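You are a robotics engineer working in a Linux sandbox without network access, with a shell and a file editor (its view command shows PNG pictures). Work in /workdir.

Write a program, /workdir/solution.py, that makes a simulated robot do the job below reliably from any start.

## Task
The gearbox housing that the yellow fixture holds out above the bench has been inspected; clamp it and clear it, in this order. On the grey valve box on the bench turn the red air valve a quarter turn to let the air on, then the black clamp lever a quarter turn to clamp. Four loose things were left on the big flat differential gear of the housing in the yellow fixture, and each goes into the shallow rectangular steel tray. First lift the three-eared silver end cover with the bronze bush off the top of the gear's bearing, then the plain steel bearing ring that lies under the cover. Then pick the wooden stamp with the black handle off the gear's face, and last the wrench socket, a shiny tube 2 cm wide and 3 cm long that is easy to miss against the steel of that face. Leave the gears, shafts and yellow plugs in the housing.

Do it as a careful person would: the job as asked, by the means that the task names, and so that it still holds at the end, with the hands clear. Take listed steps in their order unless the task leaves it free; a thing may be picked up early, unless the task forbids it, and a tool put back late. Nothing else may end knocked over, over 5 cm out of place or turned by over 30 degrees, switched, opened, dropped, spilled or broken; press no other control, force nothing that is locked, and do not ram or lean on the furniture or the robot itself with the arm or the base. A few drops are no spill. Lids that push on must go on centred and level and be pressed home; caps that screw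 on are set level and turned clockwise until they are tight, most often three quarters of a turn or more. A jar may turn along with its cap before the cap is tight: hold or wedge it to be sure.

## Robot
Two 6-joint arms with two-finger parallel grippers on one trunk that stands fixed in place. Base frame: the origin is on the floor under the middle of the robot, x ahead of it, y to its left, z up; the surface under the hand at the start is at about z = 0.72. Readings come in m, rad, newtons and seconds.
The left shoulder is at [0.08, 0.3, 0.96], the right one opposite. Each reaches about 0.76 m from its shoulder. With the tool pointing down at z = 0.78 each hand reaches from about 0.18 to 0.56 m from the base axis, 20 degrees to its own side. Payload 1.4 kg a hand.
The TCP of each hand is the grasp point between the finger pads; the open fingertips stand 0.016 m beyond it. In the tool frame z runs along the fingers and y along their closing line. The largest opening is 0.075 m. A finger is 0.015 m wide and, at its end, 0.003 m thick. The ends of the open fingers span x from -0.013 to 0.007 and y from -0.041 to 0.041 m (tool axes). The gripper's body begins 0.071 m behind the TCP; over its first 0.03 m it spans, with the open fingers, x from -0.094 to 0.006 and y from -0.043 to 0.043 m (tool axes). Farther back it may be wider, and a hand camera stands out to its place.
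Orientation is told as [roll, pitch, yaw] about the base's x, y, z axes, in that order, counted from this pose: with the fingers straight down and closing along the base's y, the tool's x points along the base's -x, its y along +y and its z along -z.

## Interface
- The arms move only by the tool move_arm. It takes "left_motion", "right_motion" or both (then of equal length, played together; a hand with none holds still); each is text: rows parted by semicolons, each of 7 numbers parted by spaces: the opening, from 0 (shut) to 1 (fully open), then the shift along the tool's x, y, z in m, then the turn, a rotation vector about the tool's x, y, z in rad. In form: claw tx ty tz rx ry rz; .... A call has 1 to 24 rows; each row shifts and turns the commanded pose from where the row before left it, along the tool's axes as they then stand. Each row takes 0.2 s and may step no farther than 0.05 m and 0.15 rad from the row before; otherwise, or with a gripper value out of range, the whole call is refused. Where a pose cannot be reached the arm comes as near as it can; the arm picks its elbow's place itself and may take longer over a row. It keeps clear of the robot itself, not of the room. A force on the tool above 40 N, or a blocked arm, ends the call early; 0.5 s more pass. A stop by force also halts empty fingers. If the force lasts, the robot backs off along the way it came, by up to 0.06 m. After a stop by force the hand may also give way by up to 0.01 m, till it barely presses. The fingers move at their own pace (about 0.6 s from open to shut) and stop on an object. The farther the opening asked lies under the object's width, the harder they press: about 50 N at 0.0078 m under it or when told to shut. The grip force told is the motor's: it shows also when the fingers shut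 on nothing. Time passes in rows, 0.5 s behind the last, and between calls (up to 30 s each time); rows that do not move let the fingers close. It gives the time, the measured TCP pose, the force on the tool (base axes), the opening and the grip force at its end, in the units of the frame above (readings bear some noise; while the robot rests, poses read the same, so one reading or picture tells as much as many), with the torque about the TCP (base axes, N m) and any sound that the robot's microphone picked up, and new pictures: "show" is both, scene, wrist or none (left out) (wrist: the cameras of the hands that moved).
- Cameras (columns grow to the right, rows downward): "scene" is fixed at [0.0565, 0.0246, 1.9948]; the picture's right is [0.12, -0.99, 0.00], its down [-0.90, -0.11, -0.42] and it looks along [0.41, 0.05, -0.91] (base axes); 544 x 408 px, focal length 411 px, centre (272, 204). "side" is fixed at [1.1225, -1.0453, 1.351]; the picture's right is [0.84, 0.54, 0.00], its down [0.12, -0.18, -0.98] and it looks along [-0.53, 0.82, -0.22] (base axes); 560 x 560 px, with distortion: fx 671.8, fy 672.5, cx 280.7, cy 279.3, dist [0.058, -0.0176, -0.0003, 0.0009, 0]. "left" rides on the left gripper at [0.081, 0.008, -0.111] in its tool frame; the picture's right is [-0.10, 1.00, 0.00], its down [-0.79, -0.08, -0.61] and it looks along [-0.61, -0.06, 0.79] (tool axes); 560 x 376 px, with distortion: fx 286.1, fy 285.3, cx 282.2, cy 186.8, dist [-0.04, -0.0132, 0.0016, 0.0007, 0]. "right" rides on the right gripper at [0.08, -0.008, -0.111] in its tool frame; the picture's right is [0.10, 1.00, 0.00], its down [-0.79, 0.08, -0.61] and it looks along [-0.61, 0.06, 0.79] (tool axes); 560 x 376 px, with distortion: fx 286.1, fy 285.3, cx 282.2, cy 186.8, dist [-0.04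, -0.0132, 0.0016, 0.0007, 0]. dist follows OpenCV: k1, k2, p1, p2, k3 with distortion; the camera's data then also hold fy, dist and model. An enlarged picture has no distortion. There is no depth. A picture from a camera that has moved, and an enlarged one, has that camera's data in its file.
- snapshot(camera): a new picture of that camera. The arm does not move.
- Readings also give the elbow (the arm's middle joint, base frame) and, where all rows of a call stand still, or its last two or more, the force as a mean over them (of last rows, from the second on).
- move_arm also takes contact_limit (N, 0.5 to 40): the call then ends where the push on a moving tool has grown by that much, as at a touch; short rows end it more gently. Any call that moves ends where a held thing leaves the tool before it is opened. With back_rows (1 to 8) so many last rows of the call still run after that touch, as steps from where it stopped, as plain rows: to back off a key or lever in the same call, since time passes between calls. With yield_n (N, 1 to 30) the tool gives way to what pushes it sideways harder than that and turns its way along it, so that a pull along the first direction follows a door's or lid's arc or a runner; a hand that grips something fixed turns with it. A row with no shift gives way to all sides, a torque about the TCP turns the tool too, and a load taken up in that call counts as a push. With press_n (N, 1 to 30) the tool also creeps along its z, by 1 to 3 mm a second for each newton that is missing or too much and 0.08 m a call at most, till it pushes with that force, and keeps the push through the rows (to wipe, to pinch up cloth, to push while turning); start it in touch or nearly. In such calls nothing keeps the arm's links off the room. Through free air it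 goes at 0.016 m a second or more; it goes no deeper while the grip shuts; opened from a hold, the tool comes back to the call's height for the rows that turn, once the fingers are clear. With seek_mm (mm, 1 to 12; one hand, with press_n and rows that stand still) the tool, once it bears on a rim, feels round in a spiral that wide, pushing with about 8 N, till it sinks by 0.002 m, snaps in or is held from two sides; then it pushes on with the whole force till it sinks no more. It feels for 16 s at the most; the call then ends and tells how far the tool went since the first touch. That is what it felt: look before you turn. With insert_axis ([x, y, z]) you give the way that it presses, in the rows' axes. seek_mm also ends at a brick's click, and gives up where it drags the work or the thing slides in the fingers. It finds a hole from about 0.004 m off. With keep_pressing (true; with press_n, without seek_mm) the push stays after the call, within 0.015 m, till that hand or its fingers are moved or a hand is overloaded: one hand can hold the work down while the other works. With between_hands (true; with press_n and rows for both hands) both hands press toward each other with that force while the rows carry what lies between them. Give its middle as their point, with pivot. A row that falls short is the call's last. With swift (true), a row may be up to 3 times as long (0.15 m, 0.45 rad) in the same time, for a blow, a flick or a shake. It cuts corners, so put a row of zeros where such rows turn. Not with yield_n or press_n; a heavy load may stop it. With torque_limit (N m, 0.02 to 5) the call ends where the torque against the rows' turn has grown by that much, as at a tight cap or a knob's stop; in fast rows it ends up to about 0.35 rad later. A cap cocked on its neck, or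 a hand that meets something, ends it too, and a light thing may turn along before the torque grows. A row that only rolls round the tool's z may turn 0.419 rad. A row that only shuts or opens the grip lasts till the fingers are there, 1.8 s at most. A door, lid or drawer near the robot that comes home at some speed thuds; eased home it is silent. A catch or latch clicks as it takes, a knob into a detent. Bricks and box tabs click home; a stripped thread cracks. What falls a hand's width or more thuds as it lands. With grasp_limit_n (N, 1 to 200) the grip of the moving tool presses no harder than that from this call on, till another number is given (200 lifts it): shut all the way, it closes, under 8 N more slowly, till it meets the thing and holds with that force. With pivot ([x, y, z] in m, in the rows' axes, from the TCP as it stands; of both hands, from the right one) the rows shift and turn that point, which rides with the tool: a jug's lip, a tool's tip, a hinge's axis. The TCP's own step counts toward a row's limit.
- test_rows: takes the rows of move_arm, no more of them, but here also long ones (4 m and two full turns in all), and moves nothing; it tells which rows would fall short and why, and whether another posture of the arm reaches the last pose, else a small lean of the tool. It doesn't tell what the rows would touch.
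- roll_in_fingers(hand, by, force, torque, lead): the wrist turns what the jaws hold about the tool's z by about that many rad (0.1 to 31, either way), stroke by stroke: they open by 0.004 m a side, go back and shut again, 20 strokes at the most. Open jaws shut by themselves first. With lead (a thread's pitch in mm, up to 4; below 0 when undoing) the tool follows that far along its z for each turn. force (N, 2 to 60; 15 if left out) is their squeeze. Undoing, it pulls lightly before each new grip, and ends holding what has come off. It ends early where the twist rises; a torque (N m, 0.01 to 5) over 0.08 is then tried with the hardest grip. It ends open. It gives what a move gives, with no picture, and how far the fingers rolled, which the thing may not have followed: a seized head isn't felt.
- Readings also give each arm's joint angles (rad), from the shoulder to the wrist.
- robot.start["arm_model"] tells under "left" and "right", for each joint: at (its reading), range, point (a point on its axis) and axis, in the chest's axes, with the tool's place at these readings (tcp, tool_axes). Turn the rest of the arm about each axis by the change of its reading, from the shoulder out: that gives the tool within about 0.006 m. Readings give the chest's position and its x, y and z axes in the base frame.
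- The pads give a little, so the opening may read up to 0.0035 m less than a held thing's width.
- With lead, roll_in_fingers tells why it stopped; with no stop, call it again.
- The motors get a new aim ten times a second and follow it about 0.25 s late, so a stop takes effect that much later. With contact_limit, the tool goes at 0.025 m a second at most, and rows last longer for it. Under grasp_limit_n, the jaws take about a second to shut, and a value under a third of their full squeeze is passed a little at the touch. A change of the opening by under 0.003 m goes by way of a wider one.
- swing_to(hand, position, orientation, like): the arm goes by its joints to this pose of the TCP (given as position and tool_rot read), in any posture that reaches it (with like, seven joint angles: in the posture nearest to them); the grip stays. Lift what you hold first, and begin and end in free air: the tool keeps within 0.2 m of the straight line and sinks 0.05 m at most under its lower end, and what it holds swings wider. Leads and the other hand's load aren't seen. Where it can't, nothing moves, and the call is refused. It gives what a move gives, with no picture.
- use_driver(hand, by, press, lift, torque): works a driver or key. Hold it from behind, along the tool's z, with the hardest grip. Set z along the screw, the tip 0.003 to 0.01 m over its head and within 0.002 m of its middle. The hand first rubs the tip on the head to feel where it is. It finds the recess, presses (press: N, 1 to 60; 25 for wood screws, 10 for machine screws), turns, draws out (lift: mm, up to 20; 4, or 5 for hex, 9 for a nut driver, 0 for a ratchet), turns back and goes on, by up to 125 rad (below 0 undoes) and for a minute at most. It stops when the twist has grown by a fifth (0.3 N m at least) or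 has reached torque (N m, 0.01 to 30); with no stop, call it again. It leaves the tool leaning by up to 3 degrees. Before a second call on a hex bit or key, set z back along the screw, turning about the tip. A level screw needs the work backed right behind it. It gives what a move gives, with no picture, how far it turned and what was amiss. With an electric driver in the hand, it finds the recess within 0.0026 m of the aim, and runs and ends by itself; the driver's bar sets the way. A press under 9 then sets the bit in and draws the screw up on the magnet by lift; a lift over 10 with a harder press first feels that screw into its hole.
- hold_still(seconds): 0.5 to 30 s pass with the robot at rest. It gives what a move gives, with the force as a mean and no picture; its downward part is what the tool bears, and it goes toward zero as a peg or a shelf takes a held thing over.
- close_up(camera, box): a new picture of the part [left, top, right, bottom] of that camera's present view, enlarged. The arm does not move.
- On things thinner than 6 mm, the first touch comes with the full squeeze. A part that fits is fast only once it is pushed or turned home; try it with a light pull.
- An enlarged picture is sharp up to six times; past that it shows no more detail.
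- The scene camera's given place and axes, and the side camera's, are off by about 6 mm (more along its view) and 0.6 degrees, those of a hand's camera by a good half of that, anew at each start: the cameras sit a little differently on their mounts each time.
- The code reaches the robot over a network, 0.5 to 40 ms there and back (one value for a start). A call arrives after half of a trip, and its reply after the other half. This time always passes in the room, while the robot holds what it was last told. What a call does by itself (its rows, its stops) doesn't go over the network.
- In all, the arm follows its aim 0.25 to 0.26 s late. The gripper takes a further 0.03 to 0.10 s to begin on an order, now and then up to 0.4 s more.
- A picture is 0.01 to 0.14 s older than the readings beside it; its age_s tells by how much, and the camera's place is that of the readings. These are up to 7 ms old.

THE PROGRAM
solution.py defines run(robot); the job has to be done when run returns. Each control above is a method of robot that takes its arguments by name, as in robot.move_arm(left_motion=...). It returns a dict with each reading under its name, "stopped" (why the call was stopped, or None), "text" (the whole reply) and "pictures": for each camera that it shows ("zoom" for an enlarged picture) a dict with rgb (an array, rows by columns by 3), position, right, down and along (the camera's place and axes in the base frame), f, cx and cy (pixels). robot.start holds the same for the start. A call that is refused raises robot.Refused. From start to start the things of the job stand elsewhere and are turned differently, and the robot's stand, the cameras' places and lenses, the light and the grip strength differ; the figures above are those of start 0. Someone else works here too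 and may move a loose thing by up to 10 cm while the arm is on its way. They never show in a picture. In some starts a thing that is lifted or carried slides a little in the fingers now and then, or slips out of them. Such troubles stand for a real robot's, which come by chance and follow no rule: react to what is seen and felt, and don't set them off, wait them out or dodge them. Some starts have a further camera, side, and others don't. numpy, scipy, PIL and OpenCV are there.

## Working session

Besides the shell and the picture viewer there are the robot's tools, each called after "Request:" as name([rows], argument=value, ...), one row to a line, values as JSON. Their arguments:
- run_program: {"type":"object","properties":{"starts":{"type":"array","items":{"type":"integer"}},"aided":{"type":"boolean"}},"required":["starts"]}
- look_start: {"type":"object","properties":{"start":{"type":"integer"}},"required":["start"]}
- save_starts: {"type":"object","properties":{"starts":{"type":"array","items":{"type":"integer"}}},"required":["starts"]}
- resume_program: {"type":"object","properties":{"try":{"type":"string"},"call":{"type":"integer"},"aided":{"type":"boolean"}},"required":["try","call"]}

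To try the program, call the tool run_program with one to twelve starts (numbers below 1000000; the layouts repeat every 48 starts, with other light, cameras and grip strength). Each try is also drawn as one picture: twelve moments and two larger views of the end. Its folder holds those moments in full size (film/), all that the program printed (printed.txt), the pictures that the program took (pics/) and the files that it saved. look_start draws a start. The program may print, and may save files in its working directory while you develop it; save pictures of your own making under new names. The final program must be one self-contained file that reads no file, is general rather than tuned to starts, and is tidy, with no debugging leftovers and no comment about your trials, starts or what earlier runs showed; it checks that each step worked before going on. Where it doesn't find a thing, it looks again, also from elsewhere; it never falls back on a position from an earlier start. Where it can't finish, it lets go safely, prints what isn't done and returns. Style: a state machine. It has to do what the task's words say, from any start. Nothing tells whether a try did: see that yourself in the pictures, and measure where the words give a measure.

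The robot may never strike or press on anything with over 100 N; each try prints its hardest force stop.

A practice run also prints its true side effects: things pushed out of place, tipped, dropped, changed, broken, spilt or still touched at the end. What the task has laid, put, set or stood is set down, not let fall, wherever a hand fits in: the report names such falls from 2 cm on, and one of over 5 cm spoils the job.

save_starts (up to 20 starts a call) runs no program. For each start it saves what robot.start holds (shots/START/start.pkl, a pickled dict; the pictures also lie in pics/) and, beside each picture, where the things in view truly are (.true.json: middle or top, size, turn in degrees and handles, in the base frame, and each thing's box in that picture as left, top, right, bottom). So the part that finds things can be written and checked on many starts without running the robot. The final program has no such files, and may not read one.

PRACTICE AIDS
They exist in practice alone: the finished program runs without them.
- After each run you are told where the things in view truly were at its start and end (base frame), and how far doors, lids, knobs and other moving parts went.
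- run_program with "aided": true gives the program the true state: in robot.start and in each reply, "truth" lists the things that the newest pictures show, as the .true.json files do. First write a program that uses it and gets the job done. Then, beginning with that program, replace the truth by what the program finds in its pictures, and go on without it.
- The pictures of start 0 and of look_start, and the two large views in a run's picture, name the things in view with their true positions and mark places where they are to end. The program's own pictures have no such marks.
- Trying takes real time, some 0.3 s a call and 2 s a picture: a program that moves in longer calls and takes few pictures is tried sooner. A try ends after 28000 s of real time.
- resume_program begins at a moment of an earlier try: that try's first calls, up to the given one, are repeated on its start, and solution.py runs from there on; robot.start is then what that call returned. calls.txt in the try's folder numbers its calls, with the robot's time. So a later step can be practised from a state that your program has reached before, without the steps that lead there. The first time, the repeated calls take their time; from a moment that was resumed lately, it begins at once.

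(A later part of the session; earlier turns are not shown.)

Request:
run_program(starts=[7010,7012,7022,7023,7024,7027,7029,7030,7033,7039,7041,7053], aided=true)

```text
start 7010: the program ran to its end; ended at 384 s after 259 calls; force stops 0; side effects: none; picture: runs/069_start7010/film.png
truly, at the start (base frame, m): red air valve middle [0.63, -0.146, 0.794], turned to 0.0 degrees (shut 0.0, open 90.0); black clamp lever middle [0.646, -0.255, 0.794], turned to 90.0 degrees (shut 0.0, open 90.0); bearing end cover middle [0.68, 0.246, 1.227], turned -90.0 degrees; steel drip tray middle [0.371, -0.115, 0.732], turned 87.0 degrees; bearing outer ring middle [0.677, 0.249, 1.209], turned -90.0 degrees; inspection stamp middle [0.608, 0.208, 1.195], turned -59.0 degrees; socket middle [0.615, 0.29, 1.175], turned -90.0 degrees; taper roller bearing middle [0.61, 0.31, 0.735], turned -90.0 degrees; taper roller bearing middle [0.61, 0.23, 0.735], turned -60.0 degrees; taper roller bearing middle [0.61, 0.15, 0.735], turned -30.0 degrees; blue parts tray middle [0.66, 0.19, 0.729], turned -90.0 degrees; taper roller bearing middle [0.61, 0.07, 0.735], turned 0.0 degrees; differential gear middle [0.677, 0.249, 1.111], turned -39.0 degrees; plugs drawer middle [0.436, -0.07, 0.597], slid to 0.0 (shut 0.0, open 0.36); short-pinion output shaft middle [0.732, 0.135, 1.082], turned -22.0 degrees; gauge power key middle [0.678, -0.63, 0.855], slid to -0.0 (shut 0.0, open 0.002)
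truly, at the end (base frame, m): red air valve middle [0.646, -0.13, 0.794], turned to 90.0 degrees (shut 0.0, open 90.0); black clamp lever middle [0.63, -0.271, 0.794], turned to -0.0 degrees (shut 0.0, open 90.0); bearing end cover middle [0.411, -0.129, 0.734], turned -131.0 degrees; steel drip tray middle [0.371, -0.115, 0.732], turned 87.0 degrees; bearing outer ring middle [0.327, -0.093, 0.732], turned -135.0 degrees; inspection stamp middle [0.305, -0.161, 0.758], turned -122.0 degrees; socket middle [0.442, -0.054, 0.738], turned -160.0 degrees; differential gear middle [0.677, 0.249, 1.111], turned -39.0 degrees; taper roller bearing middle [0.61, 0.23, 0.735], turned -60.0 degrees; taper roller bearing middle [0.61, 0.31, 0.735], turned -90.0 degrees; taper roller bearing middle [0.61, 0.15, 0.735], turned -30.0 degrees; short-pinion output shaft middle [0.732, 0.135, 1.082], turned -22.0 degrees; blue parts tray middle [0.66, 0.19, 0.729], turned -90.0 degrees; taper roller bearing middle [0.61, 0.07, 0.735], turned 0.0 degrees; gearbox housing middle [0.756, 0.218, 1.061], turned -39.0 degrees; wide-gear output shaft middle [0.808, 0.261, 1.079], turned -5.0 degrees
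truly, parts that move: red air valve turns from 0 (shut) to 90 (open) degrees: 0 at the start, 0 to 90 on the way, 90 at the end; black clamp lever turns from 0 (shut) to 90 (open) degrees: 90 at the start, -0 to 90 on the way, -0 at the end; plugs drawer slides from 0 (shut) to 360 (open) mm: 0 at the start, 0 to 0 on the way, 0 at the end; gauge power key slides from 0 (shut) to 2 (open) mm: -0 at the start, -0 to -0 on the way, -0 at the end; gauge plunger slides from 0 (shut) to 37 (open) mm: -0 at the start, -0 to -0 on the way, -0 at the end; gauge lifting lever turns from 0 (shut) to 60 (open) degrees: -0 at the start, -0 to -0 on the way, -0 at the end; bronze bush slides from 0 (shut) to 11 (open) mm: 0 at the start, 0 to 0 on the way, 0 at the end; bolts drawer slides from 0 (shut) to 360 (open) mm: 0 at the start, 0 to 0 on the way, 0 at the end
All done.
[383.5] END real 512

start 7012: the program ran to its end; ended at 438 s after 287 calls; force stops 0; side effects: none; picture: runs/069_start7012/film.png
truly, at the start (base frame, m): red air valve middle [0.63, -0.096, 0.794], turned to 0.0 degrees (shut 0.0, open 90.0); black clamp lever middle [0.646, -0.205, 0.794], turned to 90.0 degrees (shut 0.0, open 90.0); bearing end cover middle [0.68, 0.296, 1.227], turned -90.0 degrees; steel drip tray middle [0.426, -0.122, 0.732], turned -46.0 degrees; bearing outer ring middle [0.677, 0.299, 1.209], turned -90.0 degrees; inspection stamp middle [0.608, 0.258, 1.195], turned -59.0 degrees; socket middle [0.615, 0.34, 1.175], turned -90.0 degrees; taper roller bearing middle [0.61, 0.28, 0.735], turned -60.0 degrees; taper roller bearing middle [0.61, 0.36, 0.735], turned -90.0 degrees; taper roller bearing middle [0.61, 0.2, 0.735], turned -30.0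 degrees; blue parts tray middle [0.66, 0.24, 0.729], turned -90.0 degrees; taper roller bearing middle [0.61, 0.12, 0.735], turned 0.0 degrees; differential gear middle [0.677, 0.299, 1.111], turned -39.0 degrees; gauge power key middle [0.678, -0.58, 0.855], slid to -0.0 (shut 0.0, open 0.002); short-pinion output shaft middle [0.732, 0.185, 1.082], turned -22.0 degrees; gauge plunger middle [0.69, -0.58, 0.801], slid to -0.0 (shut 0.0, open 0.037)
truly, at the end (base frame, m): red air valve middle [0.646, -0.08, 0.794], turned to 90.0 degrees (shut 0.0, open 90.0); black clamp lever middle [0.63, -0.221, 0.794], turned to -0.0 degrees (shut 0.0, open 90.0); bearing end cover middle [0.402, -0.172, 0.734], turned -146.0 degrees; steel drip tray middle [0.426, -0.122, 0.732], turned -46.0 degrees; bearing outer ring middle [0.431, -0.072, 0.732], turned -120.0 degrees; inspection stamp middle [0.484, -0.103, 0.758], turned -79.0 degrees; socket middle [0.341, -0.134, 0.738], turned -142.0 degrees; differential gear middle [0.677, 0.299, 1.111], turned -39.0 degrees; taper roller bearing middle [0.61, 0.28, 0.735], turned -60.0 degrees; taper roller bearing middle [0.61, 0.36, 0.735], turned -90.0 degrees; taper roller bearing middle [0.61, 0.2, 0.735], turned -30.0 degrees; short-pinion output shaft middle [0.732, 0.185, 1.082], turned -22.0 degrees; blue parts tray middle [0.66, 0.24, 0.729], turned -90.0 degrees; taper roller bearing middle [0.61, 0.12, 0.735], turned 0.0 degrees; gearbox housing middle [0.756, 0.268, 1.061], turned -39.0 degrees; wide-gear output shaft middle [0.808, 0.311, 1.079], turned -5.0 degrees
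truly, parts that move: red air valve turns from 0 (shut) to 90 (open) degrees: 0 at the start, 0 to 90 on the way, 90 at the end; black clamp lever turns from 0 (shut) to 90 (open) degrees: 90 at the start, -0 to 90 on the way, -0 at the end; gauge power key slides from 0 (shut) to 2 (open) mm: -0 at the start, -0 to -0 on the way, -0 at the end; gauge plunger slides from 0 (shut) to 37 (open) mm: -0 at the start, -0 to -0 on the way, -0 at the end; bronze bush slides from 0 (shut) to 11 (open) mm: 0 at the start, 0 to 0 on the way, 0 at the end; bolts drawer slides from 0 (shut) to 360 (open) mm: 0 at the start, 0 to 0 on the way, 0 at the end; yellow clamp jaw slides from -3 (shut) to 40 (open) mm: 0.7 at the start, 0.7 to 0.7 on the way, 0.7 at the end; plugs drawer slides from 0 (shut) to 360 (open) mm: 0 at the start, 0 to 0 on the way, 0 at the end
All done.
[437.6] END real 605

start 7022: the program ran to its end; ended at 460 s after 287 calls; force stops 0; side effects: none; picture: runs/069_start7022/film.png
truly, at the start (base frame, m): red air valve middle [0.63, -0.146, 0.794], turned to 0.0 degrees (shut 0.0, open 90.0); black clamp lever middle [0.646, -0.255, 0.794], turned to 90.0 degrees (shut 0.0, open 90.0); bearing end cover middle [0.68, 0.246, 1.227], turned -90.0 degrees; steel drip tray middle [0.384, -0.053, 0.732], turned -93.0 degrees; bearing outer ring middle [0.677, 0.249, 1.209], turned -90.0 degrees; inspection stamp middle [0.608, 0.208, 1.195], turned -59.0 degrees; socket middle [0.615, 0.29, 1.175], turned -90.0 degrees; taper roller bearing middle [0.61, 0.31, 0.735], turned -90.0 degrees; taper roller bearing middle [0.61, 0.23, 0.735], turned -60.0 degrees; taper roller bearing middle [0.61, 0.15, 0.735], turned -30.0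 degrees; blue parts tray middle [0.66, 0.19, 0.729], turned -90.0 degrees; taper roller bearing middle [0.61, 0.07, 0.735], turned 0.0 degrees; plugs drawer middle [0.436, -0.07, 0.597], slid to 0.0 (shut 0.0, open 0.36); differential gear middle [0.677, 0.249, 1.111], turned -39.0 degrees; bolts drawer middle [0.436, -0.57, 0.597], slid to 0.0 (shut 0.0, open 0.36); short-pinion output shaft middle [0.732, 0.135, 1.082], turned -22.0 degrees
truly, at the end (base frame, m): red air valve middle [0.646, -0.13, 0.794], turned to 90.0 degrees (shut 0.0, open 90.0); black clamp lever middle [0.63, -0.271, 0.794], turned to -0.0 degrees (shut 0.0, open 90.0); bearing end cover middle [0.428, -0.067, 0.734], turned -120.0 degrees; steel drip tray middle [0.384, -0.053, 0.732], turned -93.0 degrees; bearing outer ring middle [0.341, -0.029, 0.732], turned -120.0 degrees; inspection stamp middle [0.316, -0.094, 0.758], turned -90.0 degrees; socket middle [0.457, 0.004, 0.738], turned -153.0 degrees; differential gear middle [0.677, 0.249, 1.111], turned -39.0 degrees; taper roller bearing middle [0.61, 0.23, 0.735], turned -60.0 degrees; taper roller bearing middle [0.61, 0.31, 0.735], turned -90.0 degrees; taper roller bearing middle [0.61, 0.15, 0.735], turned -30.0 degrees; short-pinion output shaft middle [0.732, 0.135, 1.082], turned -22.0 degrees; blue parts tray middle [0.66, 0.19, 0.729], turned -90.0 degrees; taper roller bearing middle [0.61, 0.07, 0.735], turned 0.0 degrees; gearbox housing middle [0.756, 0.218, 1.061], turned -39.0 degrees; wide-gear output shaft middle [0.808, 0.261, 1.079], turned -5.0 degrees
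truly, parts that move: red air valve turns from 0 (shut) to 90 (open) degrees: 0 at the start, 0 to 90 on the way, 90 at the end; black clamp lever turns from 0 (shut) to 90 (open) degrees: 90 at the start, -0 to 90 on the way, -0 at the end; plugs drawer slides from 0 (shut) to 360 (open) mm: 0 at the start, 0 to 0 on the way, 0 at the end; bolts drawer slides from 0 (shut) to 360 (open) mm: 0 at the start, 0 to 0 on the way, 0 at the end; gauge plunger slides from 0 (shut) to 37 (open) mm: -0 at the start, -0 to -0 on the way, -0 at the end; bronze bush slides from 0 (shut) to 11 (open) mm: 0 at the start, 0 to 0 on the way, 0 at the end; yellow clamp jaw slides from -3 (shut) to 40 (open) mm: 0.7 at the start, 0.7 to 0.7 on the way, 0.7 at the end
All done.
[459.6] END real 631

start 7023: the program ran to its end; ended at 421 s after 269 calls; force stops 0; side effects: none; picture: runs/069_start7023/film.png
truly, at the start (base frame, m): red air valve middle [0.63, -0.096, 0.794], turned to 0.0 degrees (shut 0.0, open 90.0); black clamp lever middle [0.646, -0.205, 0.794], turned to 90.0 degrees (shut 0.0, open 90.0); bearing end cover middle [0.68, 0.296, 1.227], turned -90.0 degrees; steel drip tray middle [0.373, 0.033, 0.732], turned 17.0 degrees; bearing outer ring middle [0.677, 0.299, 1.209], turned -90.0 degrees; inspection stamp middle [0.608, 0.258, 1.195], turned -59.0 degrees; socket middle [0.615, 0.34, 1.175], turned -90.0 degrees; taper roller bearing middle [0.61, 0.28, 0.735], turned -60.0 degrees; taper roller bearing middle [0.61, 0.36, 0.735], turned -90.0 degrees; taper roller bearing middle [0.61, 0.2, 0.735], turned -30.0 degrees; blue parts tray middle [0.66, 0.24, 0.729], turned -90.0 degrees; taper roller bearing middle [0.61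, 0.12, 0.735], turned 0.0 degrees; differential gear middle [0.677, 0.299, 1.111], turned -39.0 degrees; gauge power key middle [0.678, -0.58, 0.855], slid to -0.0 (shut 0.0, open 0.002); plugs drawer middle [0.436, -0.02, 0.597], slid to 0.0 (shut 0.0, open 0.36); short-pinion output shaft middle [0.732, 0.185, 1.082], turned -22.0 degrees
truly, at the end (base frame, m): red air valve middle [0.646, -0.08, 0.794], turned to 90.0 degrees (shut 0.0, open 90.0); black clamp lever middle [0.63, -0.221, 0.794], turned to -0.0 degrees (shut 0.0, open 90.0); bearing end cover middle [0.402, -0.001, 0.734], turned -118.0 degrees; steel drip tray middle [0.373, 0.033, 0.732], turned 17.0 degrees; bearing outer ring middle [0.331, 0.073, 0.732], turned -162.0 degrees; inspection stamp middle [0.403, 0.096, 0.758], turned -73.0 degrees; socket middle [0.349, -0.047, 0.738], turned -134.0 degrees; differential gear middle [0.677, 0.299, 1.111], turned -39.0 degrees; taper roller bearing middle [0.61, 0.28, 0.735], turned -60.0 degrees; taper roller bearing middle [0.61, 0.36, 0.735], turned -90.0 degrees; taper roller bearing middle [0.61, 0.2, 0.735], turned -30.0 degrees; short-pinion output shaft middle [0.732, 0.185, 1.082], turned -22.0 degrees; blue parts tray middle [0.66, 0.24, 0.729], turned -90.0 degrees; taper roller bearing middle [0.61, 0.12, 0.735], turned 0.0 degrees; bronze bush middle [0.402, -0.001, 0.745], slid to 0.0 (shut 0.0, open 0.011); gearbox housing middle [0.756, 0.268, 1.061], turned -39.0 degrees
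truly, parts that move: red air valve turns from 0 (shut) to 90 (open) degrees: 0 at the start, 0 to 90 on the way, 90 at the end; black clamp lever turns from 0 (shut) to 90 (open) degrees: 90 at the start, -0 to 90 on the way, -0 at the end; gauge power key slides from 0 (shut) to 2 (open) mm: -0 at the start, -0 to -0 on the way, -0 at the end; plugs drawer slides from 0 (shut) to 360 (open) mm: 0 at the start, 0 to 0 on the way, 0 at the end; gauge plunger slides from 0 (shut) to 37 (open) mm: -0 at the start, -0 to -0 on the way, -0 at the end; gauge lifting lever turns from 0 (shut) to 60 (open) degrees: -0 at the start, -0 to -0 on the way, -0 at the end; bronze bush slides from 0 (shut) to 11 (open) mm: 0 at the start, 0 to 0 on the way, 0 at the end; bolts drawer slides from 0 (shut) to 360 (open) mm: 0 at the start, 0 to 0 on the way, 0 at the end
All done.
[421.4] END real 590

start 7024: the program ran to its end; ended at 461 s after 304 calls; force stops 0; side effects: none; picture: runs/069_start7024/film.png
truly, at the start (base frame, m): red air valve middle [0.63, -0.096, 0.794], turned to 0.0 degrees (shut 0.0, open 90.0); black clamp lever middle [0.646, -0.205, 0.794], turned to 90.0 degrees (shut 0.0, open 90.0); bearing end cover middle [0.68, 0.296, 1.227], turned -90.0 degrees; steel drip tray middle [0.405, -0.039, 0.732], turned -9.0 degrees; bearing outer ring middle [0.677, 0.299, 1.209], turned -90.0 degrees; inspection stamp middle [0.608, 0.258, 1.195], turned -59.0 degrees; socket middle [0.615, 0.34, 1.175], turned -90.0 degrees; taper roller bearing middle [0.61, 0.28, 0.735], turned -60.0 degrees; taper roller bearing middle [0.61, 0.36, 0.735], turned -90.0 degrees; taper roller bearing middle [0.61, 0.2, 0.735], turned -30.0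 degrees; blue parts tray middle [0.66, 0.24, 0.729], turned -90.0 degrees; taper roller bearing middle [0.61, 0.12, 0.735], turned 0.0 degrees; differential gear middle [0.677, 0.299, 1.111], turned -39.0 degrees; gauge power key middle [0.678, -0.58, 0.855], slid to -0.0 (shut 0.0, open 0.002); short-pinion output shaft middle [0.732, 0.185, 1.082], turned -22.0 degrees; plugs drawer middle [0.436, -0.02, 0.597], slid to 0.0 (shut 0.0, open 0.36)
truly, at the end (base frame, m): red air valve middle [0.646, -0.08, 0.794], turned to 90.0 degrees (shut 0.0, open 90.0); black clamp lever middle [0.63, -0.221, 0.794], turned to -0.0 degrees (shut 0.0, open 90.0); bearing end cover middle [0.415, -0.084, 0.734], turned -119.0 degrees; steel drip tray middle [0.405, -0.039, 0.732], turned -9.0 degrees; bearing outer ring middle [0.381, 0.002, 0.732], turned -90.0 degrees; inspection stamp middle [0.455, 0.013, 0.758], turned -75.0 degrees; socket middle [0.356, -0.08, 0.734], turned -139.0 degrees; differential gear middle [0.677, 0.299, 1.111], turned -39.0 degrees; taper roller bearing middle [0.61, 0.28, 0.735], turned -60.0 degrees; taper roller bearing middle [0.61, 0.36, 0.735], turned -90.0 degrees; taper roller bearing middle [0.61, 0.2, 0.735], turned -30.0 degrees; short-pinion output shaft middle [0.732, 0.185, 1.082], turned -22.0 degrees; blue parts tray middle [0.66, 0.24, 0.729], turned -90.0 degrees; taper roller bearing middle [0.61, 0.12, 0.735], turned 0.0 degrees; gearbox housing middle [0.756, 0.268, 1.061], turned -39.0 degrees; wide-gear output shaft middle [0.808, 0.311, 1.079], turned -5.0 degrees
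truly, parts that move: red air valve turns from 0 (shut) to 90 (open) degrees: 0 at the start, 0 to 90 on the way, 90 at the end; black clamp lever turns from 0 (shut) to 90 (open) degrees: 90 at the start, -0 to 90 on the way, -0 at the end; gauge power key slides from 0 (shut) to 2 (open) mm: -0 at the start, -0 to -0 on the way, -0 at the end; plugs drawer slides from 0 (shut) to 360 (open) mm: 0 at the start, 0 to 0 on the way, 0 at the end; gauge plunger slides from 0 (shut) to 37 (open) mm: -0 at the start, -0 to -0 on the way, -0 at the end; gauge lifting lever turns from 0 (shut) to 60 (open) degrees: -0 at the start, -0 to -0 on the way, -0 at the end; bronze bush slides from 0 (shut) to 11 (open) mm: 0 at the start, 0 to 0 on the way, 0 at the end; bolts drawer slides from 0 (shut) to 360 (open) mm: 0 at the start, 0 to 0 on the way, 0 at the end
All done.
[460.5] END real 622

start 7027: the program ran to its end; ended at 387 s after 246 calls; force stops 0; side effects: none; picture: runs/069_start7027/film.png
truly, at the start (base frame, m): red air valve middle [0.343, -0.548, 0.794], turned to 0.0 degrees (shut 0.0, open 90.0); black clamp lever middle [0.276, -0.637, 0.794], turned to 90.0 degrees (shut 0.0, open 90.0); bearing end cover middle [0.655, -0.307, 1.227], turned -135.0 degrees; steel drip tray middle [0.247, -0.301, 0.732], turned -41.0 degrees; bearing outer ring middle [0.654, -0.303, 1.209], turned -135.0 degrees; inspection stamp middle [0.577, -0.282, 1.195], turned -104.0 degrees; socket middle [0.64, -0.23, 1.175], turned -135.0 degrees; plugs drawer middle [0.259, -0.358, 0.597], slid to 0.0 (shut 0.0, open 0.36); taper roller bearing middle [0.481, -0.382, 0.735], turned -45.0 degrees; short-pinion output shaft middle [0.59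, 0.365, 1.314], turned -95.0 degrees; gearbox housing middle [0.676, 0.366, 1.294], turned -112.0 degrees; input shaft middle [0.656, 0.277, 1.357], turned -61.0 degrees
truly, at the end (base frame, m): red air valve middle [0.365, -0.548, 0.794], turned to 90.0 degrees (shut 0.0, open 90.0); black clamp lever middle [0.254, -0.637, 0.794], turned to -0.0 degrees (shut 0.0, open 90.0); bearing end cover middle [0.266, -0.248, 0.734], turned -39.0 degrees; steel drip tray middle [0.247, -0.3, 0.732], turned -41.0 degrees; bearing outer ring middle [0.266, -0.34, 0.732], turned 132.0 degrees; inspection stamp middle [0.332, -0.281, 0.758], turned -35.0 degrees; socket middle [0.293, -0.297, 0.735], turned -41.0 degrees; short-pinion output shaft middle [0.613, -0.422, 1.082], turned -67.0 degrees; taper roller bearing middle [0.481, -0.382, 0.735], turned -45.0 degrees; bronze bush middle [0.266, -0.248, 0.745], slid to 0.0 (shut 0.0, open 0.011); taper roller bearing middle [0.537, -0.325, 0.735], turned -75.0 degrees; differential gear middle [0.654, -0.303, 1.111], turned -84.0 degrees; gearbox housing middle [0.689, -0.381, 1.061], turned -84.0 degrees; taper roller bearing middle [0.594, -0.269, 0.735], turned -105.0 degrees; yellow dust plug middle [0.598, -0.523, 1.151], turned -111.0 degrees; blue parts tray middle [0.601, -0.332, 0.729], turned -135.0 degrees
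truly, parts that move: red air valve turns from 0 (shut) to 90 (open) degrees: 0 at the start, 0 to 90 on the way, 90 at the end; black clamp lever turns from 0 (shut) to 90 (open) degrees: 90 at the start, -0 to 90 on the way, -0 at the end; plugs drawer slides from 0 (shut) to 360 (open) mm: 0 at the start, 0 to 0 on the way, 0 at the end; bronze bush slides from 0 (shut) to 11 (open) mm: 0 at the start, 0 to 0 on the way, 0 at the end; yellow clamp jaw slides from -3 (shut) to 40 (open) mm: 0.7 at the start, 0.7 to 0.7 on the way, 0.7 at the end
All done.
[387.4] END real 549

start 7029: the program ran to its end; ended at 397 s after 264 calls; force stops 0; side effects: none; picture: runs/069_start7029/film.png
truly, at the start (base frame, m): red air valve middle [0.63, -0.146, 0.794], turned to 0.0 degrees (shut 0.0, open 90.0); black clamp lever middle [0.646, -0.255, 0.794], turned to 90.0 degrees (shut 0.0, open 90.0); bearing end cover middle [0.68, 0.246, 1.227], turned -90.0 degrees; steel drip tray middle [0.403, 0.033, 0.732], turned -142.0 degrees; bearing outer ring middle [0.677, 0.249, 1.209], turned -90.0 degrees; inspection stamp middle [0.608, 0.208, 1.195], turned -59.0 degrees; socket middle [0.615, 0.29, 1.175], turned -90.0 degrees; taper roller bearing middle [0.61, 0.31, 0.735], turned -90.0 degrees; taper roller bearing middle [0.61, 0.23, 0.735], turned -60.0 degrees; taper roller bearing middle [0.61, 0.15, 0.735], turned -30.0 degrees; blue parts tray middle [0.66, 0.19, 0.729], turned -90.0 degrees; taper roller bearing middle [0.61, 0.07, 0.735], turned 0.0 degrees; differential gear middle [0.677, 0.249, 1.111], turned -39.0 degrees; plugs drawer middle [0.436, -0.07, 0.597], slid to 0.0 (shut 0.0, open 0.36); bolts drawer middle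 [0.436, -0.57, 0.597], slid to 0.0 (shut 0.0, open 0.36); short-pinion output shaft middle [0.732, 0.135, 1.082], turned -22.0 degrees
truly, at the end (base frame, m): red air valve middle [0.646, -0.13, 0.794], turned to 90.0 degrees (shut 0.0, open 90.0); black clamp lever middle [0.63, -0.271, 0.794], turned to -0.0 degrees (shut 0.0, open 90.0); bearing end cover middle [0.437, 0.019, 0.734], turned -115.0 degrees; steel drip tray middle [0.403, 0.033, 0.732], turned -142.0 degrees; bearing outer ring middle [0.347, 0.054, 0.732], turned -140.0 degrees; inspection stamp middle [0.394, 0.105, 0.758], turned -62.0 degrees; socket middle [0.403, -0.038, 0.738], turned -156.0 degrees; differential gear middle [0.677, 0.249, 1.111], turned -39.0 degrees; taper roller bearing middle [0.61, 0.31, 0.735], turned -90.0 degrees; taper roller bearing middle [0.61, 0.23, 0.735], turned -60.0 degrees; taper roller bearing middle [0.61, 0.15, 0.735], turned -30.0 degrees; bronze bush middle [0.437, 0.019, 0.745], slid to 0.0 (shut 0.0, open 0.011); short-pinion output shaft middle [0.732, 0.135, 1.082], turned -22.0 degrees; blue parts tray middle [0.66, 0.19, 0.729], turned -90.0 degrees; taper roller bearing middle [0.61, 0.07, 0.735], turned 0.0 degrees; gearbox housing middle [0.756, 0.218, 1.061], turned -39.0 degrees
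truly, parts that move: red air valve turns from 0 (shut) to 90 (open) degrees: 0 at the start, 0 to 90 on the way, 90 at the end; black clamp lever turns from 0 (shut) to 90 (open) degrees: 90 at the start, -0 to 90 on the way, -0 at the end; plugs drawer slides from 0 (shut) to 360 (open) mm: 0 at the start, 0 to 0 on the way, 0 at the end; bolts drawer slides from 0 (shut) to 360 (open) mm: 0 at the start, 0 to 0 on the way, 0 at the end; gauge plunger slides from 0 (shut) to 37 (open) mm: -0 at the start, -0 to -0 on the way, -0 at the end; bronze bush slides from 0 (shut) to 11 (open) mm: 0 at the start, 0 to 0 on the way, 0 at the end; yellow clamp jaw slides from -3 (shut) to 40 (open) mm: 0.7 at the start, 0.7 to 0.7 on the way, 0.7 at the end
All done.
[397.4] END real 562

start 7030: the program ran to its end; ended at 541 s after 366 calls; force stops 0; side effects: none; picture: runs/069_start7030/film.png
truly, at the start (base frame, m): red air valve middle [0.63, -0.146, 0.794], turned to 0.0 degrees (shut 0.0, open 90.0); black clamp lever middle [0.646, -0.255, 0.794], turned to 90.0 degrees (shut 0.0, open 90.0); bearing end cover middle [0.68, 0.246, 1.227], turned -90.0 degrees; steel drip tray middle [0.427, -0.175, 0.732], turned 147.0 degrees; bearing outer ring middle [0.677, 0.249, 1.209], turned -90.0 degrees; inspection stamp middle [0.608, 0.208, 1.195], turned -59.0 degrees; socket middle [0.615, 0.29, 1.175], turned -90.0 degrees; taper roller bearing middle [0.61, 0.31, 0.735], turned -90.0 degrees; taper roller bearing middle [0.61, 0.23, 0.735], turned -60.0 degrees; taper roller bearing middle [0.61, 0.15, 0.735], turned -30.0 degrees; blue parts tray middle [0.66, 0.19, 0.729], turned -90.0 degrees; taper roller bearing middle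 [0.61, 0.07, 0.735], turned 0.0 degrees; differential gear middle [0.677, 0.249, 1.111], turned -39.0 degrees; plugs drawer middle [0.436, -0.07, 0.597], slid to 0.0 (shut 0.0, open 0.36); bolts drawer middle [0.436, -0.57, 0.597], slid to 0.0 (shut 0.0, open 0.36); short-pinion output shaft middle [0.732, 0.135, 1.082], turned -22.0 degrees
truly, at the end (base frame, m): red air valve middle [0.646, -0.13, 0.794], turned to 90.0 degrees (shut 0.0, open 90.0); black clamp lever middle [0.63, -0.271, 0.794], turned to -0.0 degrees (shut 0.0, open 90.0); bearing end cover middle [0.416, -0.222, 0.734], turned -125.0 degrees; steel drip tray middle [0.427, -0.175, 0.732], turned 147.0 degrees; bearing outer ring middle [0.416, -0.109, 0.732], turned -83.0 degrees; inspection stamp middle [0.483, -0.142, 0.758], turned -94.0 degrees; socket middle [0.361, -0.175, 0.738], turned -110.0 degrees; differential gear middle [0.677, 0.249, 1.111], turned -39.0 degrees; taper roller bearing middle [0.61, 0.23, 0.735], turned -60.0 degrees; taper roller bearing middle [0.61, 0.31, 0.735], turned -90.0 degrees; taper roller bearing middle [0.61, 0.15, 0.735], turned -30.0 degrees; short-pinion output shaft middle [0.732, 0.135, 1.082], turned -22.0 degrees; blue parts tray middle [0.66, 0.19, 0.729], turned -90.0 degrees; taper roller bearing middle [0.61, 0.07, 0.735], turned 0.0 degrees; gearbox housing middle [0.756, 0.218, 1.061], turned -39.0 degrees; wide-gear output shaft middle [0.808, 0.261, 1.079], turned -5.0 degrees
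truly, parts that move: red air valve turns from 0 (shut) to 90 (open) degrees: 0 at the start, 0 to 90 on the way, 90 at the end; black clamp lever turns from 0 (shut) to 90 (open) degrees: 90 at the start, -0 to 90 on the way, -0 at the end; plugs drawer slides from 0 (shut) to 360 (open) mm: 0 at the start, 0 to 0 on the way, 0 at the end; bolts drawer slides from 0 (shut) to 360 (open) mm: 0 at the start, 0 to 0 on the way, 0 at the end; gauge plunger slides from 0 (shut) to 37 (open) mm: -0 at the start, -0 to -0 on the way, -0 at the end; bronze bush slides from 0 (shut) to 11 (open) mm: 0 at the start, 0 to 0 on the way, 0 at the end; yellow clamp jaw slides from -3 (shut) to 40 (open) mm: 0.7 at the start, 0.7 to 0.7 on the way, 0.7 at the end; gauge power key slides from 0 (shut) to 2 (open) mm: -0 at the start, -0 to -0 on the way, -0 at the end
Setback: the left arm stopped in row 9 (left hand): the held thing left the tool; the commanded pose is now the measured one.
Setback: there is no room to take up the bearing ring.
Setback: the fingers did not get the bearing ring.
All done.
[541.3] END real 674

start 7033: the program ran to its end; ended at 428 s after 287 calls; force stops 0; side effects: none; picture: runs/069_start7033/film.png
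truly, at the start (base frame, m): red air valve middle [0.63, -0.146, 0.794], turned to 0.0 degrees (shut 0.0, open 90.0); black clamp lever middle [0.646, -0.255, 0.794], turned to 90.0 degrees (shut 0.0, open 90.0); bearing end cover middle [0.68, 0.246, 1.227], turned -90.0 degrees; steel drip tray middle [0.421, -0.005, 0.732], turned -30.0 degrees; bearing outer ring middle [0.677, 0.249, 1.209], turned -90.0 degrees; inspection stamp middle [0.608, 0.208, 1.195], turned -59.0 degrees; socket middle [0.615, 0.29, 1.175], turned -90.0 degrees; taper roller bearing middle [0.61, 0.31, 0.735], turned -90.0 degrees; taper roller bearing middle [0.61, 0.23, 0.735], turned -60.0 degrees; taper roller bearing middle [0.61, 0.15, 0.735], turned -30.0 degrees; blue parts tray middle [0.66, 0.19, 0.729], turned -90.0 degrees; taper roller bearing middle [0.61, 0.07, 0.735], turned 0.0 degrees; plugs drawer middle [0.436, -0.07, 0.597], slid to 0.0 (shut 0.0, open 0.36); differential gear middle [0.677, 0.249, 1.111], turned -39.0 degrees; short-pinion output shaft middle [0.732, 0.135, 1.082], turned -22.0 degrees; gauge power key middle [0.678, -0.63, 0.855], slid to -0.0 (shut 0.0, open 0.002)
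truly, at the end (base frame, m): red air valve middle [0.646, -0.13, 0.794], turned to 90.0 degrees (shut 0.0, open 90.0); black clamp lever middle [0.63, -0.271, 0.794], turned to -0.0 degrees (shut 0.0, open 90.0); bearing end cover middle [0.419, -0.053, 0.734], turned -113.0 degrees; steel drip tray middle [0.421, -0.005, 0.732], turned -30.0 degrees; bearing outer ring middle [0.416, 0.042, 0.732], turned -98.0 degrees; inspection stamp middle [0.483, 0.028, 0.758], turned -80.0 degrees; socket middle [0.333, -0.018, 0.738], turned -132.0 degrees; differential gear middle [0.677, 0.249, 1.111], turned -39.0 degrees; taper roller bearing middle [0.61, 0.23, 0.735], turned -60.0 degrees; taper roller bearing middle [0.61, 0.31, 0.735], turned -90.0 degrees; taper roller bearing middle [0.61, 0.15, 0.735], turned -30.0 degrees; short-pinion output shaft middle [0.732, 0.135, 1.082], turned -22.0 degrees; blue parts tray middle [0.66, 0.19, 0.729], turned -90.0 degrees; taper roller bearing middle [0.61, 0.07, 0.735], turned 0.0 degrees; bronze bush middle [0.419, -0.053, 0.745], slid to 0.0 (shut 0.0, open 0.011); gearbox housing middle [0.756, 0.218, 1.061], turned -39.0 degrees
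truly, parts that move: red air valve turns from 0 (shut) to 90 (open) degrees: 0 at the start, 0 to 90 on the way, 90 at the end; black clamp lever turns from 0 (shut) to 90 (open) degrees: 90 at the start, -0 to 90 on the way, -0 at the end; plugs drawer slides from 0 (shut) to 360 (open) mm: 0 at the start, 0 to 0 on the way, 0 at the end; gauge power key slides from 0 (shut) to 2 (open) mm: -0 at the start, -0 to -0 on the way, -0 at the end; bronze bush slides from 0 (shut) to 11 (open) mm: 0 at the start, 0 to 0 on the way, 0 at the end; bolts drawer slides from 0 (shut) to 360 (open) mm: 0 at the start, 0 to 0 on the way, 0 at the end; yellow clamp jaw slides from -3 (shut) to 40 (open) mm: 0.7 at the start, 0.7 to 0.7 on the way, 0.7 at the end
All done.
[428.2] END real 588

start 7039: the program ran to its end; ended at 423 s after 272 calls; force stops 0; side effects: none; picture: runs/069_start7039/film.png
truly, at the start (base frame, m): red air valve middle [0.63, -0.146, 0.794], turned to 0.0 degrees (shut 0.0, open 90.0); black clamp lever middle [0.646, -0.255, 0.794], turned to 90.0 degrees (shut 0.0, open 90.0); bearing end cover middle [0.68, 0.246, 1.227], turned -90.0 degrees; steel drip tray middle [0.396, -0.098, 0.732], turned -133.0 degrees; bearing outer ring middle [0.677, 0.249, 1.209], turned -90.0 degrees; inspection stamp middle [0.608, 0.208, 1.195], turned -59.0 degrees; socket middle [0.615, 0.29, 1.175], turned -90.0 degrees; taper roller bearing middle [0.61, 0.31, 0.735], turned -90.0 degrees; taper roller bearing middle [0.61, 0.23, 0.735], turned -60.0 degrees; taper roller bearing middle [0.61, 0.15, 0.735], turned -30.0 degrees; blue parts tray middle [0.66, 0.19, 0.729], turned -90.0 degrees; taper roller bearing middle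 [0.61, 0.07, 0.735], turned 0.0 degrees; plugs drawer middle [0.436, -0.07, 0.597], slid to 0.0 (shut 0.0, open 0.36); differential gear middle [0.677, 0.249, 1.111], turned -39.0 degrees; bolts drawer middle [0.436, -0.57, 0.597], slid to 0.0 (shut 0.0, open 0.36); short-pinion output shaft middle [0.732, 0.135, 1.082], turned -22.0 degrees
truly, at the end (base frame, m): red air valve middle [0.646, -0.13, 0.794], turned to 90.0 degrees (shut 0.0, open 90.0); black clamp lever middle [0.63, -0.271, 0.794], turned to -0.0 degrees (shut 0.0, open 90.0); bearing end cover middle [0.416, -0.14, 0.734], turned -124.0 degrees; steel drip tray middle [0.396, -0.098, 0.732], turned -133.0 degrees; bearing outer ring middle [0.385, -0.049, 0.732], turned -94.0 degrees; inspection stamp middle [0.322, -0.084, 0.758], turned -90.0 degrees; socket middle [0.459, -0.085, 0.738], turned -173.0 degrees; differential gear middle [0.677, 0.249, 1.111], turned -39.0 degrees; taper roller bearing middle [0.61, 0.23, 0.735], turned -60.0 degrees; taper roller bearing middle [0.61, 0.31, 0.735], turned -90.0 degrees; taper roller bearing middle [0.61, 0.15, 0.735], turned -30.0 degrees; short-pinion output shaft middle [0.732, 0.135, 1.082], turned -22.0 degrees; blue parts tray middle [0.66, 0.19, 0.729], turned -90.0 degrees; taper roller bearing middle [0.61, 0.07, 0.735], turned 0.0 degrees; gearbox housing middle [0.756, 0.218, 1.061], turned -39.0 degrees; wide-gear output shaft middle [0.808, 0.261, 1.079], turned -5.0 degrees
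truly, parts that move: red air valve turns from 0 (shut) to 90 (open) degrees: 0 at the start, 0 to 90 on the way, 90 at the end; black clamp lever turns from 0 (shut) to 90 (open) degrees: 90 at the start, -0 to 90 on the way, -0 at the end; plugs drawer slides from 0 (shut) to 360 (open) mm: 0 at the start, 0 to 0 on the way, 0 at the end; bolts drawer slides from 0 (shut) to 360 (open) mm: 0 at the start, 0 to 0 on the way, 0 at the end; gauge plunger slides from 0 (shut) to 37 (open) mm: -0 at the start, -0 to -0 on the way, -0 at the end; bronze bush slides from 0 (shut) to 11 (open) mm: 0 at the start, 0 to 0 on the way, 0 at the end; yellow clamp jaw slides from -3 (shut) to 40 (open) mm: 0.7 at the start, 0.7 to 0.7 on the way, 0.7 at the end
All done.
[422.6] END real 585

start 7041: the program ran to its end; ended at 440 s after 286 calls; force stops 0; side effects: none; picture: runs/069_start7041/film.png
truly, at the start (base frame, m): red air valve middle [0.63, -0.146, 0.794], turned to 0.0 degrees (shut 0.0, open 90.0); black clamp lever middle [0.646, -0.255, 0.794], turned to 90.0 degrees (shut 0.0, open 90.0); bearing end cover middle [0.68, 0.246, 1.227], turned -90.0 degrees; steel drip tray middle [0.382, -0.171, 0.732], turned -75.0 degrees; bearing outer ring middle [0.677, 0.249, 1.209], turned -90.0 degrees; inspection stamp middle [0.608, 0.208, 1.195], turned -59.0 degrees; socket middle [0.615, 0.29, 1.175], turned -90.0 degrees; taper roller bearing middle [0.61, 0.31, 0.735], turned -90.0 degrees; taper roller bearing middle [0.61, 0.23, 0.735], turned -60.0 degrees; taper roller bearing middle [0.61, 0.15, 0.735], turned -30.0 degrees; blue parts tray middle [0.66, 0.19, 0.729], turned -90.0 degrees; taper roller bearing middle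 [0.61, 0.07, 0.735], turned 0.0 degrees; differential gear middle [0.677, 0.249, 1.111], turned -39.0 degrees; plugs drawer middle [0.436, -0.07, 0.597], slid to 0.0 (shut 0.0, open 0.36); bolts drawer middle [0.436, -0.57, 0.597], slid to 0.0 (shut 0.0, open 0.36); short-pinion output shaft middle [0.732, 0.135, 1.082], turned -22.0 degrees
truly, at the end (base frame, m): red air valve middle [0.646, -0.13, 0.794], turned to 90.0 degrees (shut 0.0, open 90.0); black clamp lever middle [0.63, -0.271, 0.794], turned to -0.0 degrees (shut 0.0, open 90.0); bearing end cover middle [0.424, -0.17, 0.734], turned -129.0 degrees; steel drip tray middle [0.382, -0.171, 0.732], turned -75.0 degrees; bearing outer ring middle [0.337, -0.152, 0.732], turned -142.0 degrees; inspection stamp middle [0.328, -0.211, 0.758], turned -83.0 degrees; socket middle [0.426, -0.096, 0.738], turned -127.0 degrees; differential gear middle [0.677, 0.249, 1.111], turned -39.0 degrees; taper roller bearing middle [0.61, 0.23, 0.735], turned -60.0 degrees; taper roller bearing middle [0.61, 0.31, 0.735], turned -90.0 degrees; taper roller bearing middle [0.61, 0.15, 0.735], turned -30.0 degrees; short-pinion output shaft middle [0.732, 0.135, 1.082], turned -22.0 degrees; blue parts tray middle [0.66, 0.19, 0.729], turned -90.0 degrees; taper roller bearing middle [0.61, 0.07, 0.735], turned 0.0 degrees; gearbox housing middle [0.756, 0.218, 1.061], turned -39.0 degrees; wide-gear output shaft middle [0.808, 0.261, 1.079], turned -5.0 degrees
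truly, parts that move: red air valve turns from 0 (shut) to 90 (open) degrees: 0 at the start, 0 to 90 on the way, 90 at the end; black clamp lever turns from 0 (shut) to 90 (open) degrees: 90 at the start, -0 to 90 on the way, -0 at the end; plugs drawer slides from 0 (shut) to 360 (open) mm: 0 at the start, 0 to 0 on the way, 0 at the end; bolts drawer slides from 0 (shut) to 360 (open) mm: 0 at the start, 0 to 0 on the way, 0 at the end; gauge plunger slides from 0 (shut) to 37 (open) mm: -0 at the start, -0 to -0 on the way, -0 at the end; bronze bush slides from 0 (shut) to 11 (open) mm: 0 at the start, 0 to 0 on the way, 0 at the end; yellow clamp jaw slides from -3 (shut) to 40 (open) mm: 0.7 at the start, 0.7 to 0.7 on the way, 0.7 at the end
All done.
[440.4] END real 604

start 7053: the program ran to its end; ended at 458 s after 293 calls; force stops 0; side effects: none; picture: runs/069_start7053/film.png
truly, at the start (base frame, m): red air valve middle [0.63, -0.096, 0.794], turned to 0.0 degrees (shut 0.0, open 90.0); black clamp lever middle [0.646, -0.205, 0.794], turned to 90.0 degrees (shut 0.0, open 90.0); bearing end cover middle [0.68, 0.296, 1.227], turned -90.0 degrees; steel drip tray middle [0.381, -0.051, 0.732], turned 77.0 degrees; bearing outer ring middle [0.677, 0.299, 1.209], turned -90.0 degrees; inspection stamp middle [0.608, 0.258, 1.195], turned -59.0 degrees; socket middle [0.615, 0.34, 1.175], turned -90.0 degrees; taper roller bearing middle [0.61, 0.28, 0.735], turned -60.0 degrees; taper roller bearing middle [0.61, 0.36, 0.735], turned -90.0 degrees; taper roller bearing middle [0.61, 0.2, 0.735], turned -30.0 degrees; blue parts tray middle [0.66, 0.24, 0.729], turned -90.0 degrees; taper roller bearing middle [0.61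, 0.12, 0.735], turned 0.0 degrees; bolts drawer middle [0.436, -0.52, 0.597], slid to 0.0 (shut 0.0, open 0.36); differential gear middle [0.677, 0.299, 1.111], turned -39.0 degrees; gauge power key middle [0.678, -0.58, 0.855], slid to -0.0 (shut 0.0, open 0.002); plugs drawer middle [0.436, -0.02, 0.597], slid to 0.0 (shut 0.0, open 0.36)
truly, at the end (base frame, m): red air valve middle [0.646, -0.08, 0.794], turned to 90.0 degrees (shut 0.0, open 90.0); black clamp lever middle [0.63, -0.221, 0.794], turned to 0.4 degrees (shut 0.0, open 90.0); bearing end cover middle [0.412, -0.078, 0.734], turned -144.0 degrees; steel drip tray middle [0.381, -0.051, 0.732], turned 77.0 degrees; bearing outer ring middle [0.339, -0.01, 0.732], turned -179.0 degrees; inspection stamp middle [0.308, -0.065, 0.758], turned -92.0 degrees; socket middle [0.456, -0.003, 0.738], turned -151.0 degrees; differential gear middle [0.677, 0.299, 1.111], turned -39.0 degrees; taper roller bearing middle [0.61, 0.28, 0.735], turned -60.0 degrees; taper roller bearing middle [0.61, 0.36, 0.735], turned -90.0 degrees; taper roller bearing middle [0.61, 0.2, 0.735], turned -30.0 degrees; short-pinion output shaft middle [0.732, 0.185, 1.082], turned -22.0 degrees; blue parts tray middle [0.66, 0.24, 0.729], turned -90.0 degrees; taper roller bearing middle [0.61, 0.12, 0.735], turned 0.0 degrees; gearbox housing middle [0.756, 0.268, 1.061], turned -39.0 degrees; wide-gear output shaft middle [0.808, 0.311, 1.079], turned -5.0 degrees
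truly, parts that move: red air valve turns from 0 (shut) to 90 (open) degrees: 0 at the start, 0 to 90 on the way, 90 at the end; black clamp lever turns from 0 (shut) to 90 (open) degrees: 90 at the start, 0.4 to 90 on the way, 0.4 at the end; bolts drawer slides from 0 (shut) to 360 (open) mm: 0 at the start, 0 to 0 on the way, 0 at the end; gauge power key slides from 0 (shut) to 2 (open) mm: -0 at the start, -0 to -0 on the way, -0 at the end; plugs drawer slides from 0 (shut) to 360 (open) mm: 0 at the start, 0 to 0 on the way, 0 at the end; gauge plunger slides from 0 (shut) to 37 (open) mm: -0 at the start, -0 to -0 on the way, -0 at the end; gauge lifting lever turns from 0 (shut) to 60 (open) degrees: -0 at the start, -0 to -0 on the way, -0 at the end; bronze bush slides from 0 (shut) to 11 (open) mm: 0 at the start, 0 to 0 on the way, 0 at the end
All done.
[458.1] END real 602
```

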